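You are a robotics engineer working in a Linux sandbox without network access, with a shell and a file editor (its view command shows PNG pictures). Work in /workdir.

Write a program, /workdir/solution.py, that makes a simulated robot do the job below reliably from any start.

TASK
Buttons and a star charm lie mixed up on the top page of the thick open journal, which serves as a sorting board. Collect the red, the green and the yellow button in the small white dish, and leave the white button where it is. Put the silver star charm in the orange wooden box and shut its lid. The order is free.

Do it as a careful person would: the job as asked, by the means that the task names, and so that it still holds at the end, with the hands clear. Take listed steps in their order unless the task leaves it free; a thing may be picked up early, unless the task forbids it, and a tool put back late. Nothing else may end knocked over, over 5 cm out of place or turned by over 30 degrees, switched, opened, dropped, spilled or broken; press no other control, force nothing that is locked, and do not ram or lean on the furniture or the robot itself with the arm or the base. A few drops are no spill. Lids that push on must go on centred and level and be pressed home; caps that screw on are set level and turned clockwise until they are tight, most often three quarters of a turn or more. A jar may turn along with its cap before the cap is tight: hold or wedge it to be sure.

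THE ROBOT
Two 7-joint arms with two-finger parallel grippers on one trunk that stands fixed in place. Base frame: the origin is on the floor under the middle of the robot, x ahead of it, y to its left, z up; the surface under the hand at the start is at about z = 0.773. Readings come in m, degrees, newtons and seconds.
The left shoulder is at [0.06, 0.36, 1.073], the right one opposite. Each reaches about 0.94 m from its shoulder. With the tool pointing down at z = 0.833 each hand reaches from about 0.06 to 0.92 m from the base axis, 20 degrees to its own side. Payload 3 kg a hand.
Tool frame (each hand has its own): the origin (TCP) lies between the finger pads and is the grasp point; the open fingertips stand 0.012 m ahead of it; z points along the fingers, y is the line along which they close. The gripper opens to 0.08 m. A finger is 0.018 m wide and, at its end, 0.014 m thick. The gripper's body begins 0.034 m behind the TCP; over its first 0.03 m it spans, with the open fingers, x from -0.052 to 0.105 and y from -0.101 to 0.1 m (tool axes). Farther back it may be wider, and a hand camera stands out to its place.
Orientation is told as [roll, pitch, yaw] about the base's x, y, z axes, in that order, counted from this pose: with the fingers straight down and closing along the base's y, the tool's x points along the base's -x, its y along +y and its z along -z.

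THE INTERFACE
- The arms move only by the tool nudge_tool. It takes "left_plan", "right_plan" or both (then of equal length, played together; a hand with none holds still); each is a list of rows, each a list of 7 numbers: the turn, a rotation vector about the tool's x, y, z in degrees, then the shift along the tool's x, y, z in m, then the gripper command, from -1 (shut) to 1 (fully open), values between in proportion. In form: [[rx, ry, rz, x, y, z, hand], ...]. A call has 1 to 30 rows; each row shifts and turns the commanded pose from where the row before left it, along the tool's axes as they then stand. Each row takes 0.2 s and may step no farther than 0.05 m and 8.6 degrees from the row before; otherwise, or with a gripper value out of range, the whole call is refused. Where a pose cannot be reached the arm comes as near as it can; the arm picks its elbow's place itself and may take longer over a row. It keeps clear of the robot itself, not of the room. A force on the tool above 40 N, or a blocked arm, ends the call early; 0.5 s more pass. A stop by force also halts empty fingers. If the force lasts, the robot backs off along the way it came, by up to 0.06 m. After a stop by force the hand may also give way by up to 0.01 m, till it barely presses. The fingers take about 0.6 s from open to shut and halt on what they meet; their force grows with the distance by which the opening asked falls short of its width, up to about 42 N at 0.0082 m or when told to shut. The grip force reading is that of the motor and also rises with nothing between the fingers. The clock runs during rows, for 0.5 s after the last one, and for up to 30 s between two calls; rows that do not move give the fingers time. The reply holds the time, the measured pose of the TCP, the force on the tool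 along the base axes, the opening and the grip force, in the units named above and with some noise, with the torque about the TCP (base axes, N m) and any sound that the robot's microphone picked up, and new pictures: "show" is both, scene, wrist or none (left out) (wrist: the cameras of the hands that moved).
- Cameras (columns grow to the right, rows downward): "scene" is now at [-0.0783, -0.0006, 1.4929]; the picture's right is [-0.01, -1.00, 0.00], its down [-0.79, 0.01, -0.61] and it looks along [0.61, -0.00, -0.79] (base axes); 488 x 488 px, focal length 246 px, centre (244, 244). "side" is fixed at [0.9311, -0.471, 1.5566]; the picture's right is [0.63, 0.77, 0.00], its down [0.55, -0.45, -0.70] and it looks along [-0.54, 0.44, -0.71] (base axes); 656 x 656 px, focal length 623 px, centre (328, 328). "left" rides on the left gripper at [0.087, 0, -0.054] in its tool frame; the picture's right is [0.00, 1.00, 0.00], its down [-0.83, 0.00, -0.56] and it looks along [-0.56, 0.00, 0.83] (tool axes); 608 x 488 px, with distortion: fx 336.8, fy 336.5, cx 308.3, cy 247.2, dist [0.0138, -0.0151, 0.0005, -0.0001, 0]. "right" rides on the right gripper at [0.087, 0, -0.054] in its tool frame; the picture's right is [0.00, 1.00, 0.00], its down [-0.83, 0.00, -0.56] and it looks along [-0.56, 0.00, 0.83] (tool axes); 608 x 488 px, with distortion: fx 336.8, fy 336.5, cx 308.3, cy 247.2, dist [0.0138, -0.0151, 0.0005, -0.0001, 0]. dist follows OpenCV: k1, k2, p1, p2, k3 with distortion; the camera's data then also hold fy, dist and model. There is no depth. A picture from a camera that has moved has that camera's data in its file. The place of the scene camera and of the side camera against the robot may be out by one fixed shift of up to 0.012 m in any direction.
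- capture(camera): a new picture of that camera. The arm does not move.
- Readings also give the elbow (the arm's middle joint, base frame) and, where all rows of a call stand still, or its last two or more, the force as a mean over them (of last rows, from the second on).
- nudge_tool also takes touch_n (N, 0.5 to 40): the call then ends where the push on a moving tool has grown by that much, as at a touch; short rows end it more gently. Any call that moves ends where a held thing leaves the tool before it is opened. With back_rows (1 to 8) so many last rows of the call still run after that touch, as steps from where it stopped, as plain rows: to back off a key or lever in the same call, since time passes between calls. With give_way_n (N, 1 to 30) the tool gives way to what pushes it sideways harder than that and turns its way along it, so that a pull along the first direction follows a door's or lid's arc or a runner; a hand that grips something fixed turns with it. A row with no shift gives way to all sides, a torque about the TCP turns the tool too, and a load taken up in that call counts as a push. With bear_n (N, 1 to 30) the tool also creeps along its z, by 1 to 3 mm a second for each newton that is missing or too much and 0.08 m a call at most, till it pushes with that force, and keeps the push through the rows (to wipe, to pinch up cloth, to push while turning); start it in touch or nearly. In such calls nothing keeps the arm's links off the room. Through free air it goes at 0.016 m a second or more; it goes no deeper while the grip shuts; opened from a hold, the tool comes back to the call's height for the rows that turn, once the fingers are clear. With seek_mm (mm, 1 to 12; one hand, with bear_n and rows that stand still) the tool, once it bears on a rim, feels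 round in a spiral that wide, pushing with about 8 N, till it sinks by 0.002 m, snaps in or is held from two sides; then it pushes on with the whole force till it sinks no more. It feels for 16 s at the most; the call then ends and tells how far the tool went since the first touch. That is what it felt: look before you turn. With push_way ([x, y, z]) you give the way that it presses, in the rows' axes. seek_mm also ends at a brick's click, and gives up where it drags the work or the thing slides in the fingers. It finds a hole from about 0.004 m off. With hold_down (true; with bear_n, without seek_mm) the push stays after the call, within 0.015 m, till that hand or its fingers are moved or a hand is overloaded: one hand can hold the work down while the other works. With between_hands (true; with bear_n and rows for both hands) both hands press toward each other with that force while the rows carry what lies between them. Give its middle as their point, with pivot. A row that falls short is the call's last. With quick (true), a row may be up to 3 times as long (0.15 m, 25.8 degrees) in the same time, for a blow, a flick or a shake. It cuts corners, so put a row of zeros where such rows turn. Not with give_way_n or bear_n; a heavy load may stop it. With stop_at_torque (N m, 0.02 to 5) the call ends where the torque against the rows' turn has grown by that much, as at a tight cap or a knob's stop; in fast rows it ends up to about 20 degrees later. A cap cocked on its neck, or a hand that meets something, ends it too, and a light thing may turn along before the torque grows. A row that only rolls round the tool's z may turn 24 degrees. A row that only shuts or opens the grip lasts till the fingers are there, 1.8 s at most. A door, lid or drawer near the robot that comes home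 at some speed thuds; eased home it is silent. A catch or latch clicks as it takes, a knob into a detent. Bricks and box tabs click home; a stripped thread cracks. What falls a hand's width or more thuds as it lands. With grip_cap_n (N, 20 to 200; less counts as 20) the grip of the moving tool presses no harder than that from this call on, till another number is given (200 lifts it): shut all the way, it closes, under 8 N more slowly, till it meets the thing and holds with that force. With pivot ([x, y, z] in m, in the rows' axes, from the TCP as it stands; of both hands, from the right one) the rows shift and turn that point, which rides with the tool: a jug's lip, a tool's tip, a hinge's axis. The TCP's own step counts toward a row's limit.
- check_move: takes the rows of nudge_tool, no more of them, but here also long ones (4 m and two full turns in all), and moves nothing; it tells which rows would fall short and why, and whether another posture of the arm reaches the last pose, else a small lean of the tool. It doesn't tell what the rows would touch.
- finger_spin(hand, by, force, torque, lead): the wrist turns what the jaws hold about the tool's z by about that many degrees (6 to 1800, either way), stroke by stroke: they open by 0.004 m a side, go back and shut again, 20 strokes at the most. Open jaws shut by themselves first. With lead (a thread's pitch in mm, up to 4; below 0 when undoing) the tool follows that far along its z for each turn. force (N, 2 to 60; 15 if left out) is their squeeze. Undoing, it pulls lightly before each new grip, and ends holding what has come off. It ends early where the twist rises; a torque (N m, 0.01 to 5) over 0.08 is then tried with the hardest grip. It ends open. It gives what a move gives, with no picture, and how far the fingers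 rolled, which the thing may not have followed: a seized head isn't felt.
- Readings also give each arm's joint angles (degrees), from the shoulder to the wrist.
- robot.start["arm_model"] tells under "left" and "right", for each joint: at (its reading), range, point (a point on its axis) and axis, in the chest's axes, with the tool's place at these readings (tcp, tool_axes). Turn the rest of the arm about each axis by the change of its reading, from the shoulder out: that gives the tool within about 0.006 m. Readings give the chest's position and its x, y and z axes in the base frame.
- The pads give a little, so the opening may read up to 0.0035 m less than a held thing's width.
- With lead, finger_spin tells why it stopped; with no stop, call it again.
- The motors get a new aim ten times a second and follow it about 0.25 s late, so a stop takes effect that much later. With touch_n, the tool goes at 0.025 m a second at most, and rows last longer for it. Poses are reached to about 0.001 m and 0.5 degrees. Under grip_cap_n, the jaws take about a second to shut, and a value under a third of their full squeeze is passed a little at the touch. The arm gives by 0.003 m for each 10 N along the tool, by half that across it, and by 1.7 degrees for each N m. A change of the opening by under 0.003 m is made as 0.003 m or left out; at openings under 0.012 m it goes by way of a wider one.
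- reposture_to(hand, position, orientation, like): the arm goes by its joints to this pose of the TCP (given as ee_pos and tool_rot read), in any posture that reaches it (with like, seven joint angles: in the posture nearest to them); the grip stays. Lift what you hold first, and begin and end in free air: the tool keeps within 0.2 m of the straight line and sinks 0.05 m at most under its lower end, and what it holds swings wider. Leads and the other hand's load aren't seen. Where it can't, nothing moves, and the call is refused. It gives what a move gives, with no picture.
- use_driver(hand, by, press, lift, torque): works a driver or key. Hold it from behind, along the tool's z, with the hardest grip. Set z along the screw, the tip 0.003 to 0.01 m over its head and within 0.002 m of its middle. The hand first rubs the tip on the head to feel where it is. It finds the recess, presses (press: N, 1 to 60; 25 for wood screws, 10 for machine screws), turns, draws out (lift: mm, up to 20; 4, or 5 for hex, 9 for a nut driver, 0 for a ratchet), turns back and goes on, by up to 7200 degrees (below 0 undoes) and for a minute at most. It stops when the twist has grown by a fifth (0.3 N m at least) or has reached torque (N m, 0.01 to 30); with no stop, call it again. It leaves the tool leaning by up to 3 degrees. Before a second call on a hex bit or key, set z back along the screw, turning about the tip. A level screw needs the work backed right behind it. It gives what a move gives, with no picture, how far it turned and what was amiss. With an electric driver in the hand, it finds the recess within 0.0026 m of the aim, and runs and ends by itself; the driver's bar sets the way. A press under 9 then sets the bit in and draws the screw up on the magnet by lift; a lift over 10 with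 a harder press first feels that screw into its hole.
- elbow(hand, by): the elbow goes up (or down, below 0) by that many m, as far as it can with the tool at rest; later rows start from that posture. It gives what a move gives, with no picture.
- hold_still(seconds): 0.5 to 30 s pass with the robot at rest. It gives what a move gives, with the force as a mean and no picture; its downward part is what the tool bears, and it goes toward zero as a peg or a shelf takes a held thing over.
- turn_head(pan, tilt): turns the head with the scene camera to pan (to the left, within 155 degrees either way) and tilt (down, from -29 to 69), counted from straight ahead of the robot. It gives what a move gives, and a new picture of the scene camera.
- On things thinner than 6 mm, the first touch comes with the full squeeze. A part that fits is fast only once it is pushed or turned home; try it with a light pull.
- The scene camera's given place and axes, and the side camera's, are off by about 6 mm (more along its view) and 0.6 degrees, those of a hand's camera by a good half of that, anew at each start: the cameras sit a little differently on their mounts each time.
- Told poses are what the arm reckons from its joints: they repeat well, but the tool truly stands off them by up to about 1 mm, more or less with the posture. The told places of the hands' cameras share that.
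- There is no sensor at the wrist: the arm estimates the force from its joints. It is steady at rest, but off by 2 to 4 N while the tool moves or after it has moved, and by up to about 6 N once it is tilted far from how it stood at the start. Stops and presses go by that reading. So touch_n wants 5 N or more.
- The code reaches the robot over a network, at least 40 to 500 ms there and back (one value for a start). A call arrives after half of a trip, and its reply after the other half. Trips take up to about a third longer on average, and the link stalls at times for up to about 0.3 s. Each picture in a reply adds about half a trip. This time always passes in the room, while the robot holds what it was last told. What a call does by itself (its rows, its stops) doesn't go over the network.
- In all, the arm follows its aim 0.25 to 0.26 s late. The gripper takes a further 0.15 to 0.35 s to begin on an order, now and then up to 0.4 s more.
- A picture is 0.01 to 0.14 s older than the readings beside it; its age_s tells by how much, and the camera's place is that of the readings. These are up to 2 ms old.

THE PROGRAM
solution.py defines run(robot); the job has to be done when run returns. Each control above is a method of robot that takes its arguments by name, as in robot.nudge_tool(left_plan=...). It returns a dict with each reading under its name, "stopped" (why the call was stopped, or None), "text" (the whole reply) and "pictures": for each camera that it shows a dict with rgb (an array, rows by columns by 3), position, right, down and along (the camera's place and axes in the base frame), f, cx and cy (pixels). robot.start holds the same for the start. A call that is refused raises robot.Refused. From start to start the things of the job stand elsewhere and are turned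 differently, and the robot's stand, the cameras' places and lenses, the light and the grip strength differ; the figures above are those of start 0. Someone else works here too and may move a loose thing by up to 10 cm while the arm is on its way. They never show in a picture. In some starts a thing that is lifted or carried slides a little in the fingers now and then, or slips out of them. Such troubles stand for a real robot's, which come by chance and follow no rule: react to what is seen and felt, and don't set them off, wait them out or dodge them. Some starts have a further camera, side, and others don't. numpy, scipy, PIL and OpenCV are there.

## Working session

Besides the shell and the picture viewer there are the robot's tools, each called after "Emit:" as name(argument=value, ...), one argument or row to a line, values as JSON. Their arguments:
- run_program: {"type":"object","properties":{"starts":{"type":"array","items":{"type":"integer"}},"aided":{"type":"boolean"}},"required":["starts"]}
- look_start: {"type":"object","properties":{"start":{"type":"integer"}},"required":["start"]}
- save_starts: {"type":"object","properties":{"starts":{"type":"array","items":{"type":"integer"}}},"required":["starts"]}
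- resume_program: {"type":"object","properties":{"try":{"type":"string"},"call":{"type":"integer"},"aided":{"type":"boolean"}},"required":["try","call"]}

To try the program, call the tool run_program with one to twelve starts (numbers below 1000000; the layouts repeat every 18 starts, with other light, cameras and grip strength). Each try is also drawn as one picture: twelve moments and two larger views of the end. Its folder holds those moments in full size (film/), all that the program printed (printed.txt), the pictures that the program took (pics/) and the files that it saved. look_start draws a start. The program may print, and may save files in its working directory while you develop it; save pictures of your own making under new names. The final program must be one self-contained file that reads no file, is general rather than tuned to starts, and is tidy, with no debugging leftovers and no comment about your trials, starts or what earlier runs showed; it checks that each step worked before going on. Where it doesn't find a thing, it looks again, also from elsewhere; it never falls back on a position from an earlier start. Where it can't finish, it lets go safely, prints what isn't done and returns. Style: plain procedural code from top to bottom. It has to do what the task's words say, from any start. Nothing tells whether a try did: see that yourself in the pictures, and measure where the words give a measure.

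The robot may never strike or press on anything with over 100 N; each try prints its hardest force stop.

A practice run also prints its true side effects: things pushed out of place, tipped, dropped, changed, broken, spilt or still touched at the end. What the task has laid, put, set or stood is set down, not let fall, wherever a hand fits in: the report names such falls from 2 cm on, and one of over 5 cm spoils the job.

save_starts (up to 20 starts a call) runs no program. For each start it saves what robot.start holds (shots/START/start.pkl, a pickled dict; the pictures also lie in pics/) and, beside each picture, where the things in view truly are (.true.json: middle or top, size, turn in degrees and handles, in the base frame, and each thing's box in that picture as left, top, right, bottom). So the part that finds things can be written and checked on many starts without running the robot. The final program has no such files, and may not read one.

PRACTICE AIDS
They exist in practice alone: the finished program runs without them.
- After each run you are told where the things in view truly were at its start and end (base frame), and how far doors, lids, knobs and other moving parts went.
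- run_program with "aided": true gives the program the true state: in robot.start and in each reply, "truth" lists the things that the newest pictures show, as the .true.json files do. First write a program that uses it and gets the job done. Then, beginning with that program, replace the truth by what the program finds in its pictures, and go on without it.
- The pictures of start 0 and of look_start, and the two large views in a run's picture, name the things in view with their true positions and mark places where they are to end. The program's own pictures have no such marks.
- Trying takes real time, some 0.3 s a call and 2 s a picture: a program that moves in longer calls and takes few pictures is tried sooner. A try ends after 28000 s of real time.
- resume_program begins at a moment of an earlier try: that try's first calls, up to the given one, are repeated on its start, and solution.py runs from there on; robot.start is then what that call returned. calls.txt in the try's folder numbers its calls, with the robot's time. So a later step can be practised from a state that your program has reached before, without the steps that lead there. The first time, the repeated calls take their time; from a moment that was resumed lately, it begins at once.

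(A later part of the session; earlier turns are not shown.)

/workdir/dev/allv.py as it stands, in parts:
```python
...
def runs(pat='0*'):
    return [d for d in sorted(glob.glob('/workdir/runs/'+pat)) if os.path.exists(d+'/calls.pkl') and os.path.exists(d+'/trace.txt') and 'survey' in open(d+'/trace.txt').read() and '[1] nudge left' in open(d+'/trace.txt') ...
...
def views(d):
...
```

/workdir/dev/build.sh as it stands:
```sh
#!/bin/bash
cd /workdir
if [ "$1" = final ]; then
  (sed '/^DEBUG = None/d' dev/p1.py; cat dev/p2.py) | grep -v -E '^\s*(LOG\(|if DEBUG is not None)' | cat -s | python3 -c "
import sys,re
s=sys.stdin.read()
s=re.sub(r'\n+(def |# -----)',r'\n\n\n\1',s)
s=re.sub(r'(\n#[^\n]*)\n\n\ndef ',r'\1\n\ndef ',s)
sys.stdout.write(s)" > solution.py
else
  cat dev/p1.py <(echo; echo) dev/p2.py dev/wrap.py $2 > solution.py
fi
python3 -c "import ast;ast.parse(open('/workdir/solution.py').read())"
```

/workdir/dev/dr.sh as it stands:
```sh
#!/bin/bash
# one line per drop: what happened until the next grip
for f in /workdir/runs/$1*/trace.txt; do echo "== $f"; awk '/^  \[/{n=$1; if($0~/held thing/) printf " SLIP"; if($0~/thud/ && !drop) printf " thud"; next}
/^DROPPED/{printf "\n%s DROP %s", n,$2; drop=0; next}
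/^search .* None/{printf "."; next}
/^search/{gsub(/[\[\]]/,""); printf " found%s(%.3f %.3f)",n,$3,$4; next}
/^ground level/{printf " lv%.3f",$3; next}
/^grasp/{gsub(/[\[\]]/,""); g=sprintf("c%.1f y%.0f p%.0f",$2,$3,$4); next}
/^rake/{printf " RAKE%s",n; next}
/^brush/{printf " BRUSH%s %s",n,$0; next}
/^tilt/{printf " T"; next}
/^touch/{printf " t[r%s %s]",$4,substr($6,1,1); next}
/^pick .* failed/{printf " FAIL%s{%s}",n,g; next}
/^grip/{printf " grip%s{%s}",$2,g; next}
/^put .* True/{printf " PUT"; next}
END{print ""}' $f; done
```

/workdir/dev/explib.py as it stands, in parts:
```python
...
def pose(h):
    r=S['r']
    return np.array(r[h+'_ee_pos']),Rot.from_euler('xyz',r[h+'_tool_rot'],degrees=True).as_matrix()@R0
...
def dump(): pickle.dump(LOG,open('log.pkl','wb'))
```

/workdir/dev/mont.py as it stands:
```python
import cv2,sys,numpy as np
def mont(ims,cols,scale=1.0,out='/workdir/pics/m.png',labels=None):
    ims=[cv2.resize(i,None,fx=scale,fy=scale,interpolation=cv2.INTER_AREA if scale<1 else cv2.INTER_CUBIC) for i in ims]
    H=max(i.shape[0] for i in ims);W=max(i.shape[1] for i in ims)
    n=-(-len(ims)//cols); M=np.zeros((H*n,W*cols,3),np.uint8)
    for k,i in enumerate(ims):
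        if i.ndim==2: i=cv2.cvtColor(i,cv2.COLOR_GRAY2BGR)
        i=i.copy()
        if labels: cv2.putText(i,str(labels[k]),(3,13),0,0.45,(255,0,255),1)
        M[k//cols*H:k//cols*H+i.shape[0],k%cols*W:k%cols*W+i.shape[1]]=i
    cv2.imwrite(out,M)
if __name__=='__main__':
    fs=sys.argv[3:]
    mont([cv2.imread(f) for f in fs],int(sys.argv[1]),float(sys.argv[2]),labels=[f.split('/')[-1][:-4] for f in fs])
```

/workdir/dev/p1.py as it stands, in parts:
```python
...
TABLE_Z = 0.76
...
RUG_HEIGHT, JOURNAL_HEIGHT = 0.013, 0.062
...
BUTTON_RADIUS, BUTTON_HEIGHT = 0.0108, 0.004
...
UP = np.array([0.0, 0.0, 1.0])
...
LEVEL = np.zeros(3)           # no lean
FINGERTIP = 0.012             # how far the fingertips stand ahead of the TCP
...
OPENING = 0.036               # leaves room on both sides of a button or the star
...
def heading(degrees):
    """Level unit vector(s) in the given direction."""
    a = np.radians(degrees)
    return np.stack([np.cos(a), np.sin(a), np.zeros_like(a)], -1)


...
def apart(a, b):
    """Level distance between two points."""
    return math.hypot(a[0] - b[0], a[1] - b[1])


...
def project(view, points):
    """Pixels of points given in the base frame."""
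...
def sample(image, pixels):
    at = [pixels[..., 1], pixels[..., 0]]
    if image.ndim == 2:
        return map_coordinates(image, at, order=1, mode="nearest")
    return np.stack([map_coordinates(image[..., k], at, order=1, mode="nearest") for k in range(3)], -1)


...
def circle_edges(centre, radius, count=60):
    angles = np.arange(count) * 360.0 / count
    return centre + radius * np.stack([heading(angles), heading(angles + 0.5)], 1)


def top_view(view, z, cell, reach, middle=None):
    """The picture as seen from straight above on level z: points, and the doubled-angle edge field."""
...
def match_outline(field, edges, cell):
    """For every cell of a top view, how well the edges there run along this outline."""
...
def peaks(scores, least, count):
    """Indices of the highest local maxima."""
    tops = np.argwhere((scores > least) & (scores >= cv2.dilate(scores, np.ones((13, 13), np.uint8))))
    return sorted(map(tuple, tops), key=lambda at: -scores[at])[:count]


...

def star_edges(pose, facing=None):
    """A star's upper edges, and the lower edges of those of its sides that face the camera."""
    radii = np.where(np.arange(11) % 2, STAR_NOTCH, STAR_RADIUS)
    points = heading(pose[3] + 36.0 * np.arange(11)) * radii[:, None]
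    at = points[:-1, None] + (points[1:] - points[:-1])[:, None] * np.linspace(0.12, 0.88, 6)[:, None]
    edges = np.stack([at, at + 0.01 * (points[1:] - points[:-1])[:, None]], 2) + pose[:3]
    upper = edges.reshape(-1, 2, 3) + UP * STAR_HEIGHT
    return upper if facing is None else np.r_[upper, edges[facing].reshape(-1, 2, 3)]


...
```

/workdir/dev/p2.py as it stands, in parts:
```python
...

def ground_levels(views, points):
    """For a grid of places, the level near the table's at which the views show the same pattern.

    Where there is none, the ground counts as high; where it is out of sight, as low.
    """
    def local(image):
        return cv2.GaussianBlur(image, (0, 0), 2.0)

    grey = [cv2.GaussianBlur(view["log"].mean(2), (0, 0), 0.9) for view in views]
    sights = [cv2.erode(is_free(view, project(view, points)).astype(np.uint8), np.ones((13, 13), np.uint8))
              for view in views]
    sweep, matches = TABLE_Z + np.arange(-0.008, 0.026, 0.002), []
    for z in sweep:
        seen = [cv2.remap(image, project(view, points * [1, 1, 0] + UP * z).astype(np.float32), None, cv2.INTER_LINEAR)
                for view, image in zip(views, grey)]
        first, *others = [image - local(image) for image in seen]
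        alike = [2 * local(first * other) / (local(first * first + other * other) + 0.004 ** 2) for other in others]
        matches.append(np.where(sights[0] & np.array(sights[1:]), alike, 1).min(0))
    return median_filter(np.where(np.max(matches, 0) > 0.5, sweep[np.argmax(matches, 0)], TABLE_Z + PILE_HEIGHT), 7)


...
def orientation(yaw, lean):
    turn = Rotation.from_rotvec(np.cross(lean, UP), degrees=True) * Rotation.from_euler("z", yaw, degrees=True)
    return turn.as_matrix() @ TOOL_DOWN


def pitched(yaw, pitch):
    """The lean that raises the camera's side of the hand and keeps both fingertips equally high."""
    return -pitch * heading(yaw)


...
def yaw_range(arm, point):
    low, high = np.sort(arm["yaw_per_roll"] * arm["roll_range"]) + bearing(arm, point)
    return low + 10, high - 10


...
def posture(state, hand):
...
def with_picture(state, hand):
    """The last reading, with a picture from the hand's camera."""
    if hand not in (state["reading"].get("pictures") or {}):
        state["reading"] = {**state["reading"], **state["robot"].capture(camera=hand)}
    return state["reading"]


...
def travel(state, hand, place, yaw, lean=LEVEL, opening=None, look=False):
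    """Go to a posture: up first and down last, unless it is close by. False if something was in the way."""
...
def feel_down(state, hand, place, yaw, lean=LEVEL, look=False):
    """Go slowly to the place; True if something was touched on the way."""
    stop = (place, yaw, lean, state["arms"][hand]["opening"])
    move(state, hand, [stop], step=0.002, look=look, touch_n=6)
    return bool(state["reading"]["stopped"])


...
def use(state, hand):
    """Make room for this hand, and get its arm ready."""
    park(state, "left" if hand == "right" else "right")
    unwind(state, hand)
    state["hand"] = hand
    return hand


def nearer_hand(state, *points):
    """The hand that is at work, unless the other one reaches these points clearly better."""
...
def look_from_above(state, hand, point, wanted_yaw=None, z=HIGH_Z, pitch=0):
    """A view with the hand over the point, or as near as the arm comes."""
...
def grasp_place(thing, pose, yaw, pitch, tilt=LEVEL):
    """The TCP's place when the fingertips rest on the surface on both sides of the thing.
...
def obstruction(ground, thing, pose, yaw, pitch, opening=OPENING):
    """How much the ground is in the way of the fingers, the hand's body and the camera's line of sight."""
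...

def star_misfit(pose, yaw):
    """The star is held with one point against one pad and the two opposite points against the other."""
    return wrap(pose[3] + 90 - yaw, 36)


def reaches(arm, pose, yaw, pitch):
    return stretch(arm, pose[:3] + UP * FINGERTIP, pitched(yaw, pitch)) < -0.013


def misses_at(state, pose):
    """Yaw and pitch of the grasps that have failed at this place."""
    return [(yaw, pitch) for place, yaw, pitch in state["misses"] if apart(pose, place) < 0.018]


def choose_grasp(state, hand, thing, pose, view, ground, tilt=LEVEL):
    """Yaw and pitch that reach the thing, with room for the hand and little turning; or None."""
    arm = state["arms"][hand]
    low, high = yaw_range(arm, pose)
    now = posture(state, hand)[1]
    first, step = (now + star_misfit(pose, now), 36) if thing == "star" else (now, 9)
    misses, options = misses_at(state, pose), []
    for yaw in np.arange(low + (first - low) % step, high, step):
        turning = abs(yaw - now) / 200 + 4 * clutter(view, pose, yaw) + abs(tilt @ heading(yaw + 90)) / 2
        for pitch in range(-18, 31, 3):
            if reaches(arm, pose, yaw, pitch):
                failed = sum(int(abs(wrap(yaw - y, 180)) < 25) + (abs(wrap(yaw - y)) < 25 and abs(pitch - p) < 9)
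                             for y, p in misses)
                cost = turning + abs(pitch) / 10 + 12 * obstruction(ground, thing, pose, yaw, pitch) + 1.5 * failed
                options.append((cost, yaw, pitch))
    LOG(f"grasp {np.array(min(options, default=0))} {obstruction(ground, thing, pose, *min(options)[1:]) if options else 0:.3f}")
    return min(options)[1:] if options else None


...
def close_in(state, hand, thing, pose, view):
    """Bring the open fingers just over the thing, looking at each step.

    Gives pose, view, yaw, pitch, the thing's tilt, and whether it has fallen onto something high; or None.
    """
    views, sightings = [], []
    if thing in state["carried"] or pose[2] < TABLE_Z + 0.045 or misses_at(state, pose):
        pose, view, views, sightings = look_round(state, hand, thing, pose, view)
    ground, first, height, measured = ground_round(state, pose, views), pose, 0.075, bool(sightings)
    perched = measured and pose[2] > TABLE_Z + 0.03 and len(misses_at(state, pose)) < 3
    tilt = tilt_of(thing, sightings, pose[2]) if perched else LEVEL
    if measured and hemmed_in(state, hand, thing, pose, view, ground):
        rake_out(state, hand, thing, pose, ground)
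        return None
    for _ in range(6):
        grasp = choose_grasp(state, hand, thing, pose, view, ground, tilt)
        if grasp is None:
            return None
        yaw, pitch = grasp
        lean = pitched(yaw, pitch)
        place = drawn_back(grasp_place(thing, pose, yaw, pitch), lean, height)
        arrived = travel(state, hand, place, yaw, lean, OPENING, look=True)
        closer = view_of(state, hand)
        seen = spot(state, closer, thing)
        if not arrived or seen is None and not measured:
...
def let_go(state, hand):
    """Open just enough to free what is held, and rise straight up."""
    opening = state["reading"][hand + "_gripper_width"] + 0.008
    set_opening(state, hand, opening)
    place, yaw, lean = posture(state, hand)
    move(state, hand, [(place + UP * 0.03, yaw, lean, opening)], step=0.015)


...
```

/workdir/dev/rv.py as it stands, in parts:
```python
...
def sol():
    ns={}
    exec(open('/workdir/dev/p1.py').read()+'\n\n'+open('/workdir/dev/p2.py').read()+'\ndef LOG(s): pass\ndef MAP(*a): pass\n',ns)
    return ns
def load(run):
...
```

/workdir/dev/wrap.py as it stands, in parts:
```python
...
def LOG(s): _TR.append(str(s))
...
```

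Emit:
run_program(
  starts=[90010],
  aided=true,
)

```text
start 90010: the program ran to its end; ended at 70 s after 22 calls; force stops 0; side effects: none; picture: runs/037_start90010/film.png
truly, at the start (base frame, m): star charm middle [0.62, -0.062, 0.824], turned -90.0 degrees; wooden trinket box middle [0.425, 0.032, 0.774], turned 81.0 degrees; trinket box lid middle [0.376, 0.04, 0.821], turned to 110.0 degrees (shut 0.0, open 110.0); button middle [0.617, -0.124, 0.824], turned -90.0 degrees; trinket dish middle [0.439, -0.098, 0.773], turned -176.0 degrees; button middle [0.674, -0.108, 0.824], turned -90.0 degrees; button middle [0.732, -0.092, 0.824], turned -90.0 degrees; glue cap middle [0.662, -0.51, 0.935], turned 162.0 degrees; journal cover middle [0.636, 0.04, 0.81], turned to 190.0 degrees (shut 0.0, open 190.0); kelp chipboard shape middle [0.55, -0.31, 0.775], turned -90.0 degrees; starfish sticker middle [0.571, -0.392, 0.774], its own corners [[0.551, -0.366, 0.774], [0.551, -0.418, 0.774], [0.601, -0.418, 0.774], [0.601, -0.366, 0.774]], 100% lying open; sailing boat chipboard shape middle [0.548, -0.267, 0.775], turned -90.0 degrees; glue bottle middle [0.662, -0.51, 0.858], turned 162.0 degrees; lighthouse chipboard shape middle [0.562, -0.23, 0.775], turned -90.0 degrees; kelp sticker middle [0.543, -0.454, 0.774], its own corners [[0.529, -0.425, 0.774], [0.529, -0.482, 0.774], [0.557, -0.482, 0.774], [0.557, -0.425, 0.774]], 100% lying open; eraser middle [0.52, 0.3, 0.766], turned -70.0 degrees
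truly, at the end (base frame, m): star charm middle [0.436, 0.029, 0.765], turned 151.0 degrees; wooden trinket box middle [0.425, 0.032, 0.774], turned 81.0 degrees; trinket box lid middle [0.376, 0.04, 0.821], turned to 110.0 degrees (shut 0.0, open 110.0); button middle [0.617, -0.124, 0.824], turned -90.0 degrees; trinket dish middle [0.439, -0.098, 0.773], turned -176.0 degrees; button middle [0.674, -0.108, 0.824], turned -90.0 degrees; button middle [0.732, -0.092, 0.824], turned -90.0 degrees; glue cap middle [0.662, -0.51, 0.935], turned 162.0 degrees; kelp sticker middle [0.543, -0.454, 0.774], its own corners [[0.529, -0.425, 0.774], [0.529, -0.482, 0.774], [0.557, -0.482, 0.774], [0.557, -0.425, 0.774]], 100% lying open; blank hang tag middle [0.535, 0.43, 0.761], turned -88.0 degrees; fair winds sticker middle [0.576, -0.454, 0.774], its own corners [[0.564, -0.425, 0.774], [0.564, -0.482, 0.774], [0.588, -0.482, 0.774], [0.588, -0.425, 0.774]], 100% lying open; starfish sticker middle [0.571, -0.392, 0.774], its own corners [[0.551, -0.366, 0.774], [0.551, -0.418, 0.774], [0.601, -0.418, 0.774], [0.601, -0.366, 0.774]], 100% lying open; glue bottle middle [0.662, -0.51, 0.858], turned 162.0 degrees; kelp chipboard shape middle [0.55, -0.31, 0.775], turned -90.0 degrees; eraser middle [0.52, 0.3, 0.766], turned -70.0 degrees; herring sticker middle [0.62, -0.455, 0.774], its own corners [[0.596, -0.427, 0.774], [0.596, -0.482, 0.774], [0.644, -0.482, 0.774], [0.644, -0.427, 0.774]], 100% lying open
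truly, parts that move: trinket box lid turns from 0 (shut) to 110 (open) degrees: 110 at the start, 110 to 110 on the way, 110 at the end; journal cover turns from 0 (shut) to 190 (open) degrees: 190 at the start, 190 to 190 on the way, 190 at the end; first journal insert turns from 0 (shut) to 180 (open) degrees: -0 at the start, -0 to -0 on the way, -0 at the end; second journal insert turns from 0 (shut) to 175 (open) degrees: -0 at the start, -0 to -0 on the way, -0 at the end; third journal insert turns from 0 (shut) to 160 (open) degrees: -0 at the start, -0 to -0 on the way, -0 at the end
Not done: the red button is not in the dish; the green button is not in the dish; the yellow button is not in the dish; the lid is not shut.
```

```bash
cd /workdir; python3 - <<'E'
import json,glob,numpy as np,cv2
np.set_printoptions(precision=4,suppress=True)
d='runs/036_start90010/pics/'
C=np.array([[0,1,0],[-.83,0,-.56],[-.56,0,.83]]); C=C/np.linalg.norm(C,axis=1,keepdims=True)
ims=[]
for n in (8,9,16,18,27,31,34,37,46,49,52,62,64,66,75,77,79):
    j=json.load(open(d+f'{n:03d}_right.json')); A=np.array([j['right'],j['down'],j['along']]); R=A.T@C
    p=j['position']-R@[.087,0,-.054]; tips=[(p+R@[x,y,.012])[2] for x in(-.009,.009) for y in(-.025,.025)]
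    print(n,p,'fingers',R[:,2],'yaw %.0f'%np.degrees(np.arctan2(-R[1,0],-R[0,0])),'tips',np.array(tips))
    if n in (34,37,52,66,79,49):
        i=cv2.imread(d+f'{n:03d}_right.png')[200:480,120:500]; cv2.putText(i,str(n),(3,14),0,.5,(0,0,255),1); ims.append(i)
cv2.imwrite('pics/m.png',np.vstack([np.hstack(ims[:3]),np.hstack(ims[3:])]))
E
sed -n 1,34p runs/036_start90010/calls.txt | tr '\n' ';'
```

```text
8 [ 0.6198 -0.0606  0.9077] fingers [ 0.0038 -0.0034 -1.0001] yaw -36 tips [0.8958 0.8958 0.8957 0.8957]
9 [ 0.6251 -0.0659  0.8545] fingers [ 0.0035 -0.0032 -1.    ] yaw -36 tips [0.8426 0.8425 0.8425 0.8424]
16 [ 0.664  -0.0332  0.9094] fingers [-0.003   0.0031 -1.0001] yaw 110 tips [0.8974 0.8975 0.8974 0.8974]
18 [ 0.6638 -0.0307  0.8568] fingers [-0.003   0.0032 -1.0001] yaw 109 tips [0.8448 0.8449 0.8448 0.8448]
27 [ 0.664  -0.0351  0.909 ] fingers [ 0.0024 -0.0029 -1.    ] yaw -70 tips [0.897  0.8971 0.897  0.897 ]
31 [ 0.6632 -0.0363  0.8645] fingers [ 0.0003  0.0007 -1.0001] yaw 73 tips [0.8525 0.8525 0.8525 0.8525]
34 [ 0.6661 -0.0355  0.8378] fingers [ 0.0246  0.0429 -0.9988] yaw 73 tips [0.8265 0.8259 0.8256 0.8251]
37 [ 0.6641 -0.0396  0.8375] fingers [ 0.0235  0.035  -0.9991] yaw 73 tips [0.8261 0.8255 0.8254 0.8248]
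46 [ 0.6696 -0.0365  0.9099] fingers [ 0.0064  0.0028 -1.    ] yaw 36 tips [0.898  0.8979 0.8979 0.8978]
49 [ 0.6697 -0.0386  0.8647] fingers [-0.0035 -0.004  -1.0001] yaw -35 tips [0.8529 0.8526 0.8529 0.8526]
52 [ 0.668  -0.0383  0.8358] fingers [ 0.0198 -0.031  -0.9993] yaw -36 tips [0.8245 0.8238 0.8239 0.8232]
62 [ 0.6733 -0.0326  0.9116] fingers [-0.0011 -0.0021 -1.    ] yaw -71 tips [0.8997 0.8996 0.8997 0.8996]
64 [ 0.673  -0.0318  0.8664] fingers [-0.0026 -0.002  -1.    ] yaw -71 tips [0.8545 0.8543 0.8545 0.8543]
66 [ 0.673  -0.0307  0.8379] fingers [ 0.0085 -0.0063 -1.    ] yaw -71 tips [0.8258 0.8261 0.8256 0.8259]
75 [ 0.6727 -0.0313  0.9105] fingers [ 0.0037 -0.0019 -1.    ] yaw 1 tips [0.8986 0.8985 0.8985 0.8984]
77 [ 0.6726 -0.0325  0.8655] fingers [ 0.0034 -0.0016 -1.    ] yaw 1 tips [0.8536 0.8535 0.8535 0.8534]
79 [ 0.6736 -0.0324  0.8353] fingers [ 0.0032 -0.0009 -1.    ] yaw 1 tips [0.8233 0.8233 0.8233 0.8232]
1 2.4 s nudge_tool;2 4.6 s nudge_tool;3 8.8 s nudge_tool;4 10.8 s nudge_tool;5 14.4 s nudge_tool;6 18.8 s nudge_tool;7 24.4 s nudge_tool;8 27.6 s nudge_tool;9 29.2 s nudge_tool;10 38.3 s nudge_tool;11 40.3 s nudge_tool;12 48.2 s nudge_tool;13 54.7 s nudge_tool;14 58.2 s nudge_tool;15 59.8 s nudge_tool;16 69.5 s nudge_tool;17 70.9 s nudge_tool;18 72.4 s nudge_tool;19 82.2 s nudge_tool;20 89.5 s nudge_tool;21 91.7 s nudge_tool;22 95.0 s nudge_tool;23 96.9 s nudge_tool;24 98.4 s nudge_tool;25 99.2 s nudge_tool;26 101.4 s nudge_tool;27 102.7 s nudge_tool;28 104.6 s nudge_tool;29 106.2 s nudge_tool;30 114.3 s nudge_tool;31 115.8 s nudge_tool;32 117.2 s nudge_tool;33 129.3 s nudge_tool;34 134.2 s nudge_tool;
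```

View /workdir/pics/m.png

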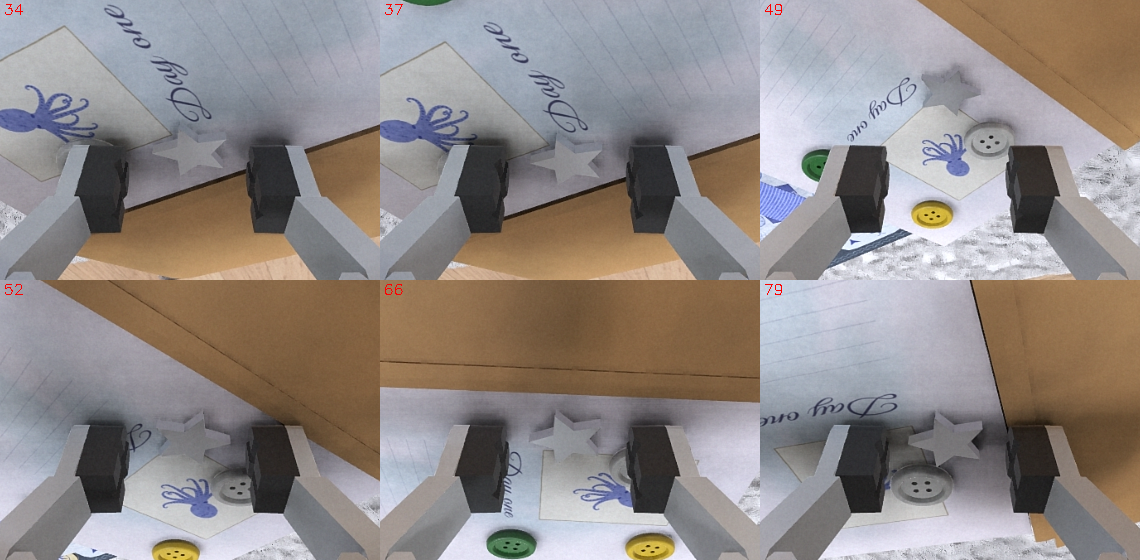

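```bash
cd /workdir; cat dev/allv.py; echo ---; sed -n 1,25p dev/rv.py; ls -d runs/02[4-8]* | wc -l
```

```text
"""iterate over all pictures of whole runs: views(run) -> (call, hand, view, reading)"""
from rv import *
import re, json, os
cv2.setNumThreads(1)
S=sol()
def truth(layout):
    T={}
    for f in glob.glob(f'/workdir/shots/{layout}/pics/*.true.json'):
        for t in json.load(open(f))['things']:
            if t['name']=='wooden trinket box': T['box']=np.r_[t['centre'][:2],.76,t['yaw']+90,110]
            if t['name']=='trinket dish': T['dish']=np.r_[t['centre'][:2],.76]
    return T
def runs(pat='0*'):
    return [d for d in sorted(glob.glob('/workdir/runs/'+pat)) if os.path.exists(d+'/calls.pkl') and os.path.exists(d+'/trace.txt') and 'survey' in open(d+'/trace.txt').read() and '[1] nudge left' in open(d+'/trace.txt').read()[:200] and int(os.path.basename(d)[:3]) not in range(11,24)]
def marks(d):
    n=0; M=[]
    for l in open(d+'/trace.txt'):
        m=re.match(r'  \[(\d+)\]',l)
        if m: n=int(m[1])
        else: M.append((n,l.strip()))
    return M
def views(d):
    R=load(d); arms={h:S['describe_arm'](R[0],h) for h in ('left','right')}
    for h in arms:
        for r in R[1:3]:
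            if h in (r.get('pictures') or {}):
                e,s=S['mount_error'](r,h)
                if s>arms[h]['error_score']: arms[h].update(error=e,error_score=s)
    for n,r in enumerate(R):
        for h in arms:
            if h in (r.get('pictures') or {}): yield n,h,S['hand_view'](r,h,arms[h]['error'],arms[h]['gains']),r
---
"""helpers to load a run: from rv import *"""
import pickle, sys, glob, cv2, numpy as np
sys.path.insert(0,'/workdir/dev')
from mont import mont
np.set_printoptions(precision=4,suppress=True,linewidth=200)
def sol():
    ns={}
    exec(open('/workdir/dev/p1.py').read()+'\n\n'+open('/workdir/dev/p2.py').read()+'\ndef LOG(s): pass\ndef MAP(*a): pass\n',ns)
    return ns
def load(run):
    d=run if '/' in run else sorted(glob.glob(f'/workdir/runs/{run}*'))[0]
    start,calls=pickle.load(open(d+'/calls.pkl','rb'))
    out=[start]
    for n,k,r in calls:
        if r.get('pictures'):
            r['pictures']={c:dict(p,rgb=cv2.imdecode(p['rgb'],1)) for c,p in r['pictures'].items()}
        r['_name']=n; r['_k']=k
        out.append(r)
    return out
if __name__=='__main__':
    R=load(sys.argv[1]); cols=int(sys.argv[2]); sc=float(sys.argv[3]); ims=[]
    for a in sys.argv[4:]:
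        for c,p in (R[int(a)].get('pictures') or {}).items():
            im=np.ascontiguousarray(p['rgb'][...,:3][...,::-1]).copy(); cv2.putText(im,f'{a} {c}',(5,25),0,0.9,(0,0,255),2); ims.append(im)
    mont(ims,cols,sc)
27
```

```bash
cd /workdir/dev; cat > nb.py <<'E'
"""collect views near the white button (no thing held), and test the circle detector"""
from allv import *
def star0(l):
    for f in glob.glob(f'/workdir/shots/{l}/pics/*.true.json'):
        for x in json.load(open(f))['things']:
            if x['name']=='star charm' and x['centre'][2]>.8: return np.array(x['centre'])
D=[]
for d in runs('02[458]*'):
    s=int(d.split('start')[1]); s0=star0(s%18); w=np.r_[s0[:2]+[.077,.022],.822]
    for n,h,v,r in views(d):
        dist=np.linalg.norm(v['pos']-w); ring=S['project'](v,S['circle_edges'](w,.012)[:,0])
        if dist<.3 and S['is_free'](v,ring).mean()>.9 and r[h+'_ee_pos'][2]>.85:
            D.append((s,n,w,s0,dict(pos=v['pos'],axes=v['axes'],lens=v['lens'],dist=v['dist'],free=np.packbits(v['free']),rgb=cv2.imencode('.png',np.clip(np.exp(v['log'])-24.5,0,255).astype(np.uint8))[1])))
pickle.dump(D,open('nb.pkl','wb')); print(len(D))
E
time python3 nb.py
cat > nb2.py <<'E'
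from rv import *
S=sol(); globals().update({k:v for k,v in S.items() if not k.startswith('__')})
D=pickle.load(open('nb.pkl','rb')); out=[]
for s,n,w,s0,v in D:
    v=dict(v,log=np.log(cv2.imdecode(v['rgb'],1).astype(np.float32)+25),free=np.unpackbits(v['free']).reshape(488,608))
    cell=.0008; points,field=top_view(v,w[2]+BUTTON_HEIGHT,cell,.09,w-[.03,.02,0]); row=[np.linalg.norm(v['pos']-w)]
    known=[w]+[s0+o for o in ([-.003,-.062,0],[.054,-.046,0],[.112,-.030,0])]
    A=[match_outline(field,circle_edges(np.zeros(3),r),cell) for r in (.0108,.0102,.0085)]
    for sc in (A[0],A[1],(A[1]+A[2])/2,(A[0]+A[2])/2):
        pk=[(sc[at],points[at]) for at in peaks(sc,0.0,30)]
        t=max([(a,apart(p,w)) for a,p in pk if apart(p,w)<.007],default=(0,0)); f=max([a for a,p in pk if all(apart(p,k)>.012 for k in known)],default=0)
        row+=[t[0],f]
    out.append(row+[t[1]])
out=np.array(out)
for lo,hi in((0,.14),(.14,.19),(.19,.24),(.24,.3)):
    o=out[(out[:,0]>lo)&(out[:,0]<=hi)]; print(lo,hi,len(o),'err',np.percentile(o[:,-1],[50,95]))
    for k in range(4): print('   ',k,'true',np.percentile(o[:,1+2*k],[0,5,25,50]).round(2),'false',np.percentile(o[:,2+2*k],[50,95,100]).round(2))
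E
time python3 nb2.py
```

```text
292
0 0.14 22 err [0.0023 0.0041]
    0 true [0.   0.68 0.7  0.74] false [0.4  0.49 0.96]
    1 true [0.   0.71 0.76 0.8 ] false [0.43 0.52 0.95]
    2 true [0.   0.68 0.75 0.78] false [0.44 0.54 0.86]
    3 true [0.   0.63 0.7  0.72] false [0.4  0.49 0.88]
0.14 0.19 53 err [0.0016 0.0038]
    0 true [0.   0.33 0.65 0.74] false [0.38 0.89 0.98]
    1 true [0.   0.38 0.72 0.75] false [0.39 0.87 0.98]
    2 true [0.   0.43 0.75 0.78] false [0.34 0.83 0.96]
    3 true [0.   0.38 0.68 0.73] false [0.32 0.83 0.95]
0.19 0.24 83 err [0.0022 0.0038]
    0 true [0.   0.6  0.66 0.71] false [0.38 0.48 0.99]
    1 true [0.   0.61 0.71 0.74] false [0.4  0.49 0.99]
    2 true [0.   0.61 0.73 0.76] false [0.34 0.42 0.97]
    3 true [0.   0.59 0.65 0.68] false [0.33 0.39 0.96]
0.24 0.3 134 err [0.0026 0.0042]
    0 true [0.   0.54 0.61 0.65] false [0.37 0.57 0.99]
    1 true [0.   0.55 0.63 0.67] false [0.39 0.54 0.99]
    2 true [0.   0.56 0.62 0.66] false [0.35 0.46 0.98]
    3 true [0.   0.52 0.59 0.62] false [0.32 0.44 0.98]
real	0m41.615s
user	0m39.006s
sys	0m1.604s

real	0m9.174s
user	0m8.841s
sys	0m0.341s
```

```bash
cd /workdir/dev; cat > nb3.py <<'E'
from rv import *
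S=sol(); globals().update({k:v for k,v in S.items() if not k.startswith('__')})
D=pickle.load(open('nb.pkl','rb')); ims=[]
for s,n,w,s0,v in D:
    rgb=cv2.imdecode(v['rgb'],1); v=dict(v,log=np.log(rgb.astype(np.float32)+25),free=np.unpackbits(v['free']).reshape(488,608))
    cell=.0008; points,field=top_view(v,w[2]+BUTTON_HEIGHT,cell,.09,w-[.03,.02,0])
    known=[w]+[s0+o for o in ([-.003,-.062,0],[.054,-.046,0],[.112,-.030,0])]
    sc=match_outline(field,np.r_[circle_edges(np.zeros(3),.0102),circle_edges(np.zeros(3),.0085)],cell)
    pk=[(sc[at],at) for at in peaks(sc,0.0,30)]
    t=max([a for a,at in pk if apart(points[at],w)<.007],default=0); f=max([a for a,at in pk if all(apart(points[at],k)>.012 for k in known)],default=0)
    if t<.5 or f>.5:
        im=np.ascontiguousarray(cv2.remap(rgb,project(v,points).astype(np.float32),None,1)[:220,:220,::-1])
        for a,at in pk:
            if a>.5: cv2.circle(im,(int(at[1]),int(at[0])),15,(0,0,255),1)
        cv2.putText(im,f'{s} {n} t{t:.2f} f{f:.2f}',(3,14),0,.45,(0,0,255),1); ims.append(cv2.resize(im,(170,170),interpolation=cv2.INTER_AREA))
print(len(ims)); mont(ims[:28],7,1.0)
E
python3 nb3.py
```

```text
15
```

View /workdir/pics/m.png

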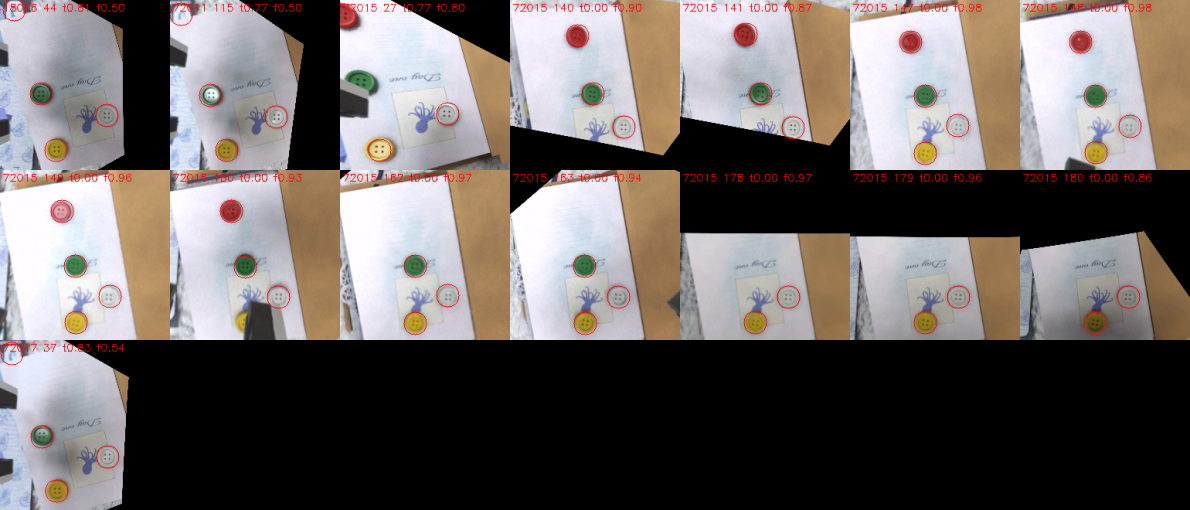

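```bash
cd /workdir; python3 - <<'E'
def sub(f,a,b):
    s=open(f).read(); assert s.count(a)==1,(a,s.count(a)); open(f,'w').write(s.replace(a,b))
p1,p2='dev/p1.py','dev/p2.py'
sub(p1,'''def star_edges(pose, facing=None):''','''def buttons_near(view, pose):
    """Places of the other buttons that lie close to a thing, found by their two rims, whatever their colour."""
    cell = 0.0008
    points, field = top_view(view, pose[2] + BUTTON_HEIGHT, cell, 0.065, pose)
    rims = np.concatenate([circle_edges(np.zeros(3), share * BUTTON_RADIUS) for share in (0.95, 0.79)])
    return [points[at] for at in peaks(match_outline(field, rims, cell), 0.5, 5) if apart(points[at], pose) > 0.017]


def star_edges(pose, facing=None):''')
sub(p2,'''def ground_levels(views, points):''','''def on_page(view, pose):
    """Whether a thing whose level is known lies on the journal's pale top page."""
    ring = project(view, circle_edges(pose[:3], 0.017)[:, 0])
    return abs(pose[2] - TABLE_Z - JOURNAL_HEIGHT) < 0.006 and np.median(sample(view["hsv"][..., 1], ring)) < 0.2


def ground_levels(views, points):''')
sub(p2,'''def star_misfit(pose, yaw):''','''def jostle(neighbours, thing, pose, yaw, pitch):
    """How close the fingers come to another button as they go down and shut: 0 if well clear, 1 if they touch it."""
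    tips = grasp_place(thing, pose, yaw, pitch) + FINGERTIP * orientation(yaw, pitched(yaw, pitch))[:, 2]
    offsets = np.abs((np.reshape(neighbours, (-1, 3)) - tips) @ heading(yaw + np.array([0, 90])).T)
    gaps = np.linalg.norm(np.maximum(offsets - [0.009, OPENING / 2 + 0.014], 0), axis=1) - BUTTON_RADIUS
    return np.max(1 - gaps / 0.004, initial=0)


def star_misfit(pose, yaw):''')
sub(p2,'''def choose_grasp(state, hand, thing, pose, view, ground, tilt=LEVEL):''','''def choose_grasp(state, hand, thing, pose, view, ground, tilt=LEVEL, neighbours=()):''')
sub(p2,'''                cost = turning + abs(pitch) / 10 + 12 * obstruction(ground, thing, pose, yaw, pitch) + 1.5 * failed
                options.append((cost, yaw, pitch))
''','''                blocked = 12 * obstruction(ground, thing, pose, yaw, pitch)
                blocked += 4 * jostle(neighbours, thing, pose, yaw, pitch)
                options.append((turning + abs(pitch) / 10 + blocked + 1.5 * failed, yaw, pitch))
''')
sub(p2,'''if options else 0:.3f}")''','''if options else 0:.3f} j{jostle(neighbours, thing, pose, *min(options)[1:]) if options else 0:.2f} n{len(neighbours)}")''')
sub(p2,'''    perched = measured and pose[2] > TABLE_Z + 0.03 and len(misses_at(state, pose)) < 3
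''','''    perched = measured and pose[2] > TABLE_Z + 0.03 and not on_page(view, pose) and len(misses_at(state, pose)) < 3
''')
sub(p2,'''    for _ in range(6):
        grasp = choose_grasp(state, hand, thing, pose, view, ground, tilt)
''','''    neighbours = []
    for _ in range(6):
        neighbours += buttons_near(view, pose)
        grasp = choose_grasp(state, hand, thing, pose, view, ground, tilt, neighbours)
''')
sub(p2,'''and whether it has fallen onto something high; or None.''','''and whether it lies high up but off the page; or None.''')
E
cat > dev/near.py <<'E'


# ---- dev: set things down close to the white button, then let the program take them from there
ATTEMPTS=16
_carry=carry
COUNT={'star':4,'red':0,'green':1,'yellow':2}
def shut_lid(state): pass
def _white(state,hand):
    for x in with_picture(state,hand).get('truth',[]):
        if x['name']=='button' and apart(x['centre'],state['_w'])<.012: return np.round((np.array(x['centre'])-state['_w'])[:2]*1e3)
def carry(state, hand, thing, pose, view, put):
    if '_rng' not in state:
        state['_rng']=np.random.default_rng(int(np.asarray(state['robot'].start['pictures']['scene']['rgb']).sum())%100000)
        s0=[x['centre'] for x in state['robot'].start['truth'] if x['name']=='star charm' and x['centre'][2]>.8][0]
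        state['_w']=np.array(s0)+[.077,.022,0]
    w=state['_w']; moved=[]
    def setter(state,hand):
        COUNT[thing]-=1; arm=state['arms'][hand]; rng=state['_rng']
        for _ in range(500):
            d,a=rng.uniform(.0255,.036),rng.uniform(150,330); p=w+d*heading(a+15.7)
            if d*math.sin(math.radians(a))>.012 or d*math.cos(math.radians(a))>.015: continue
            ys=[y for y in (a+15.7+k*180 for k in range(-3,2)) if yaw_range(arm,p)[0]<y<yaw_range(arm,p)[1]]
            if ys and reaches(arm,p,0,0): break
        y=min(ys,key=lambda y:abs(y-posture(state,hand)[1])); p=np.r_[p[:2],.822+FINGERTIP]
        travel(state,hand,p+UP*.03,y); feel_down(state,hand,p+UP*.0025,y); let_go(state,hand)
        LOG(f'DROPPED {thing} d {d*1e3:.0f} a {a:.0f}'); moved.append(p)
        return False
    r=_carry(state,hand,thing,pose,view,setter if COUNT[thing]>0 else put)
    if moved:
        state['carried'].discard(thing); state['trails'].pop(thing,None)
        look_from_above(state,hand,w,z=.93); LOG(f'WHITE {_white(state,hand)}')
    return r
E
cat >> dev/near.py <<'E'
_clear=clear_hands
def clear_hands(state):
    hand=use(state,nearer_hand(state,state['_w'])); look_from_above(state,hand,state['_w'],z=.95); LOG(f'WHITE {_white(state,hand)}'); _clear(state)
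E
sed -i 's|^/^tilt/{printf " T"; next}|/^tilt/{printf " T"; next}\n/^WHITE/{printf " %s", $0; next}|; s|g=sprintf("c%.1f y%.0f p%.0f",$2,$3,$4)|g=sprintf("c%.1f y%.0f p%.0f %s",$2,$3,$4,$6)|; s|printf "\\n%s DROP %s", n,$2|printf "\\n%s DROP %s %s %s", n,$2,$4,$6|' dev/dr.sh
dev/build.sh dev dev/near.py
```

```text
(no output)
```

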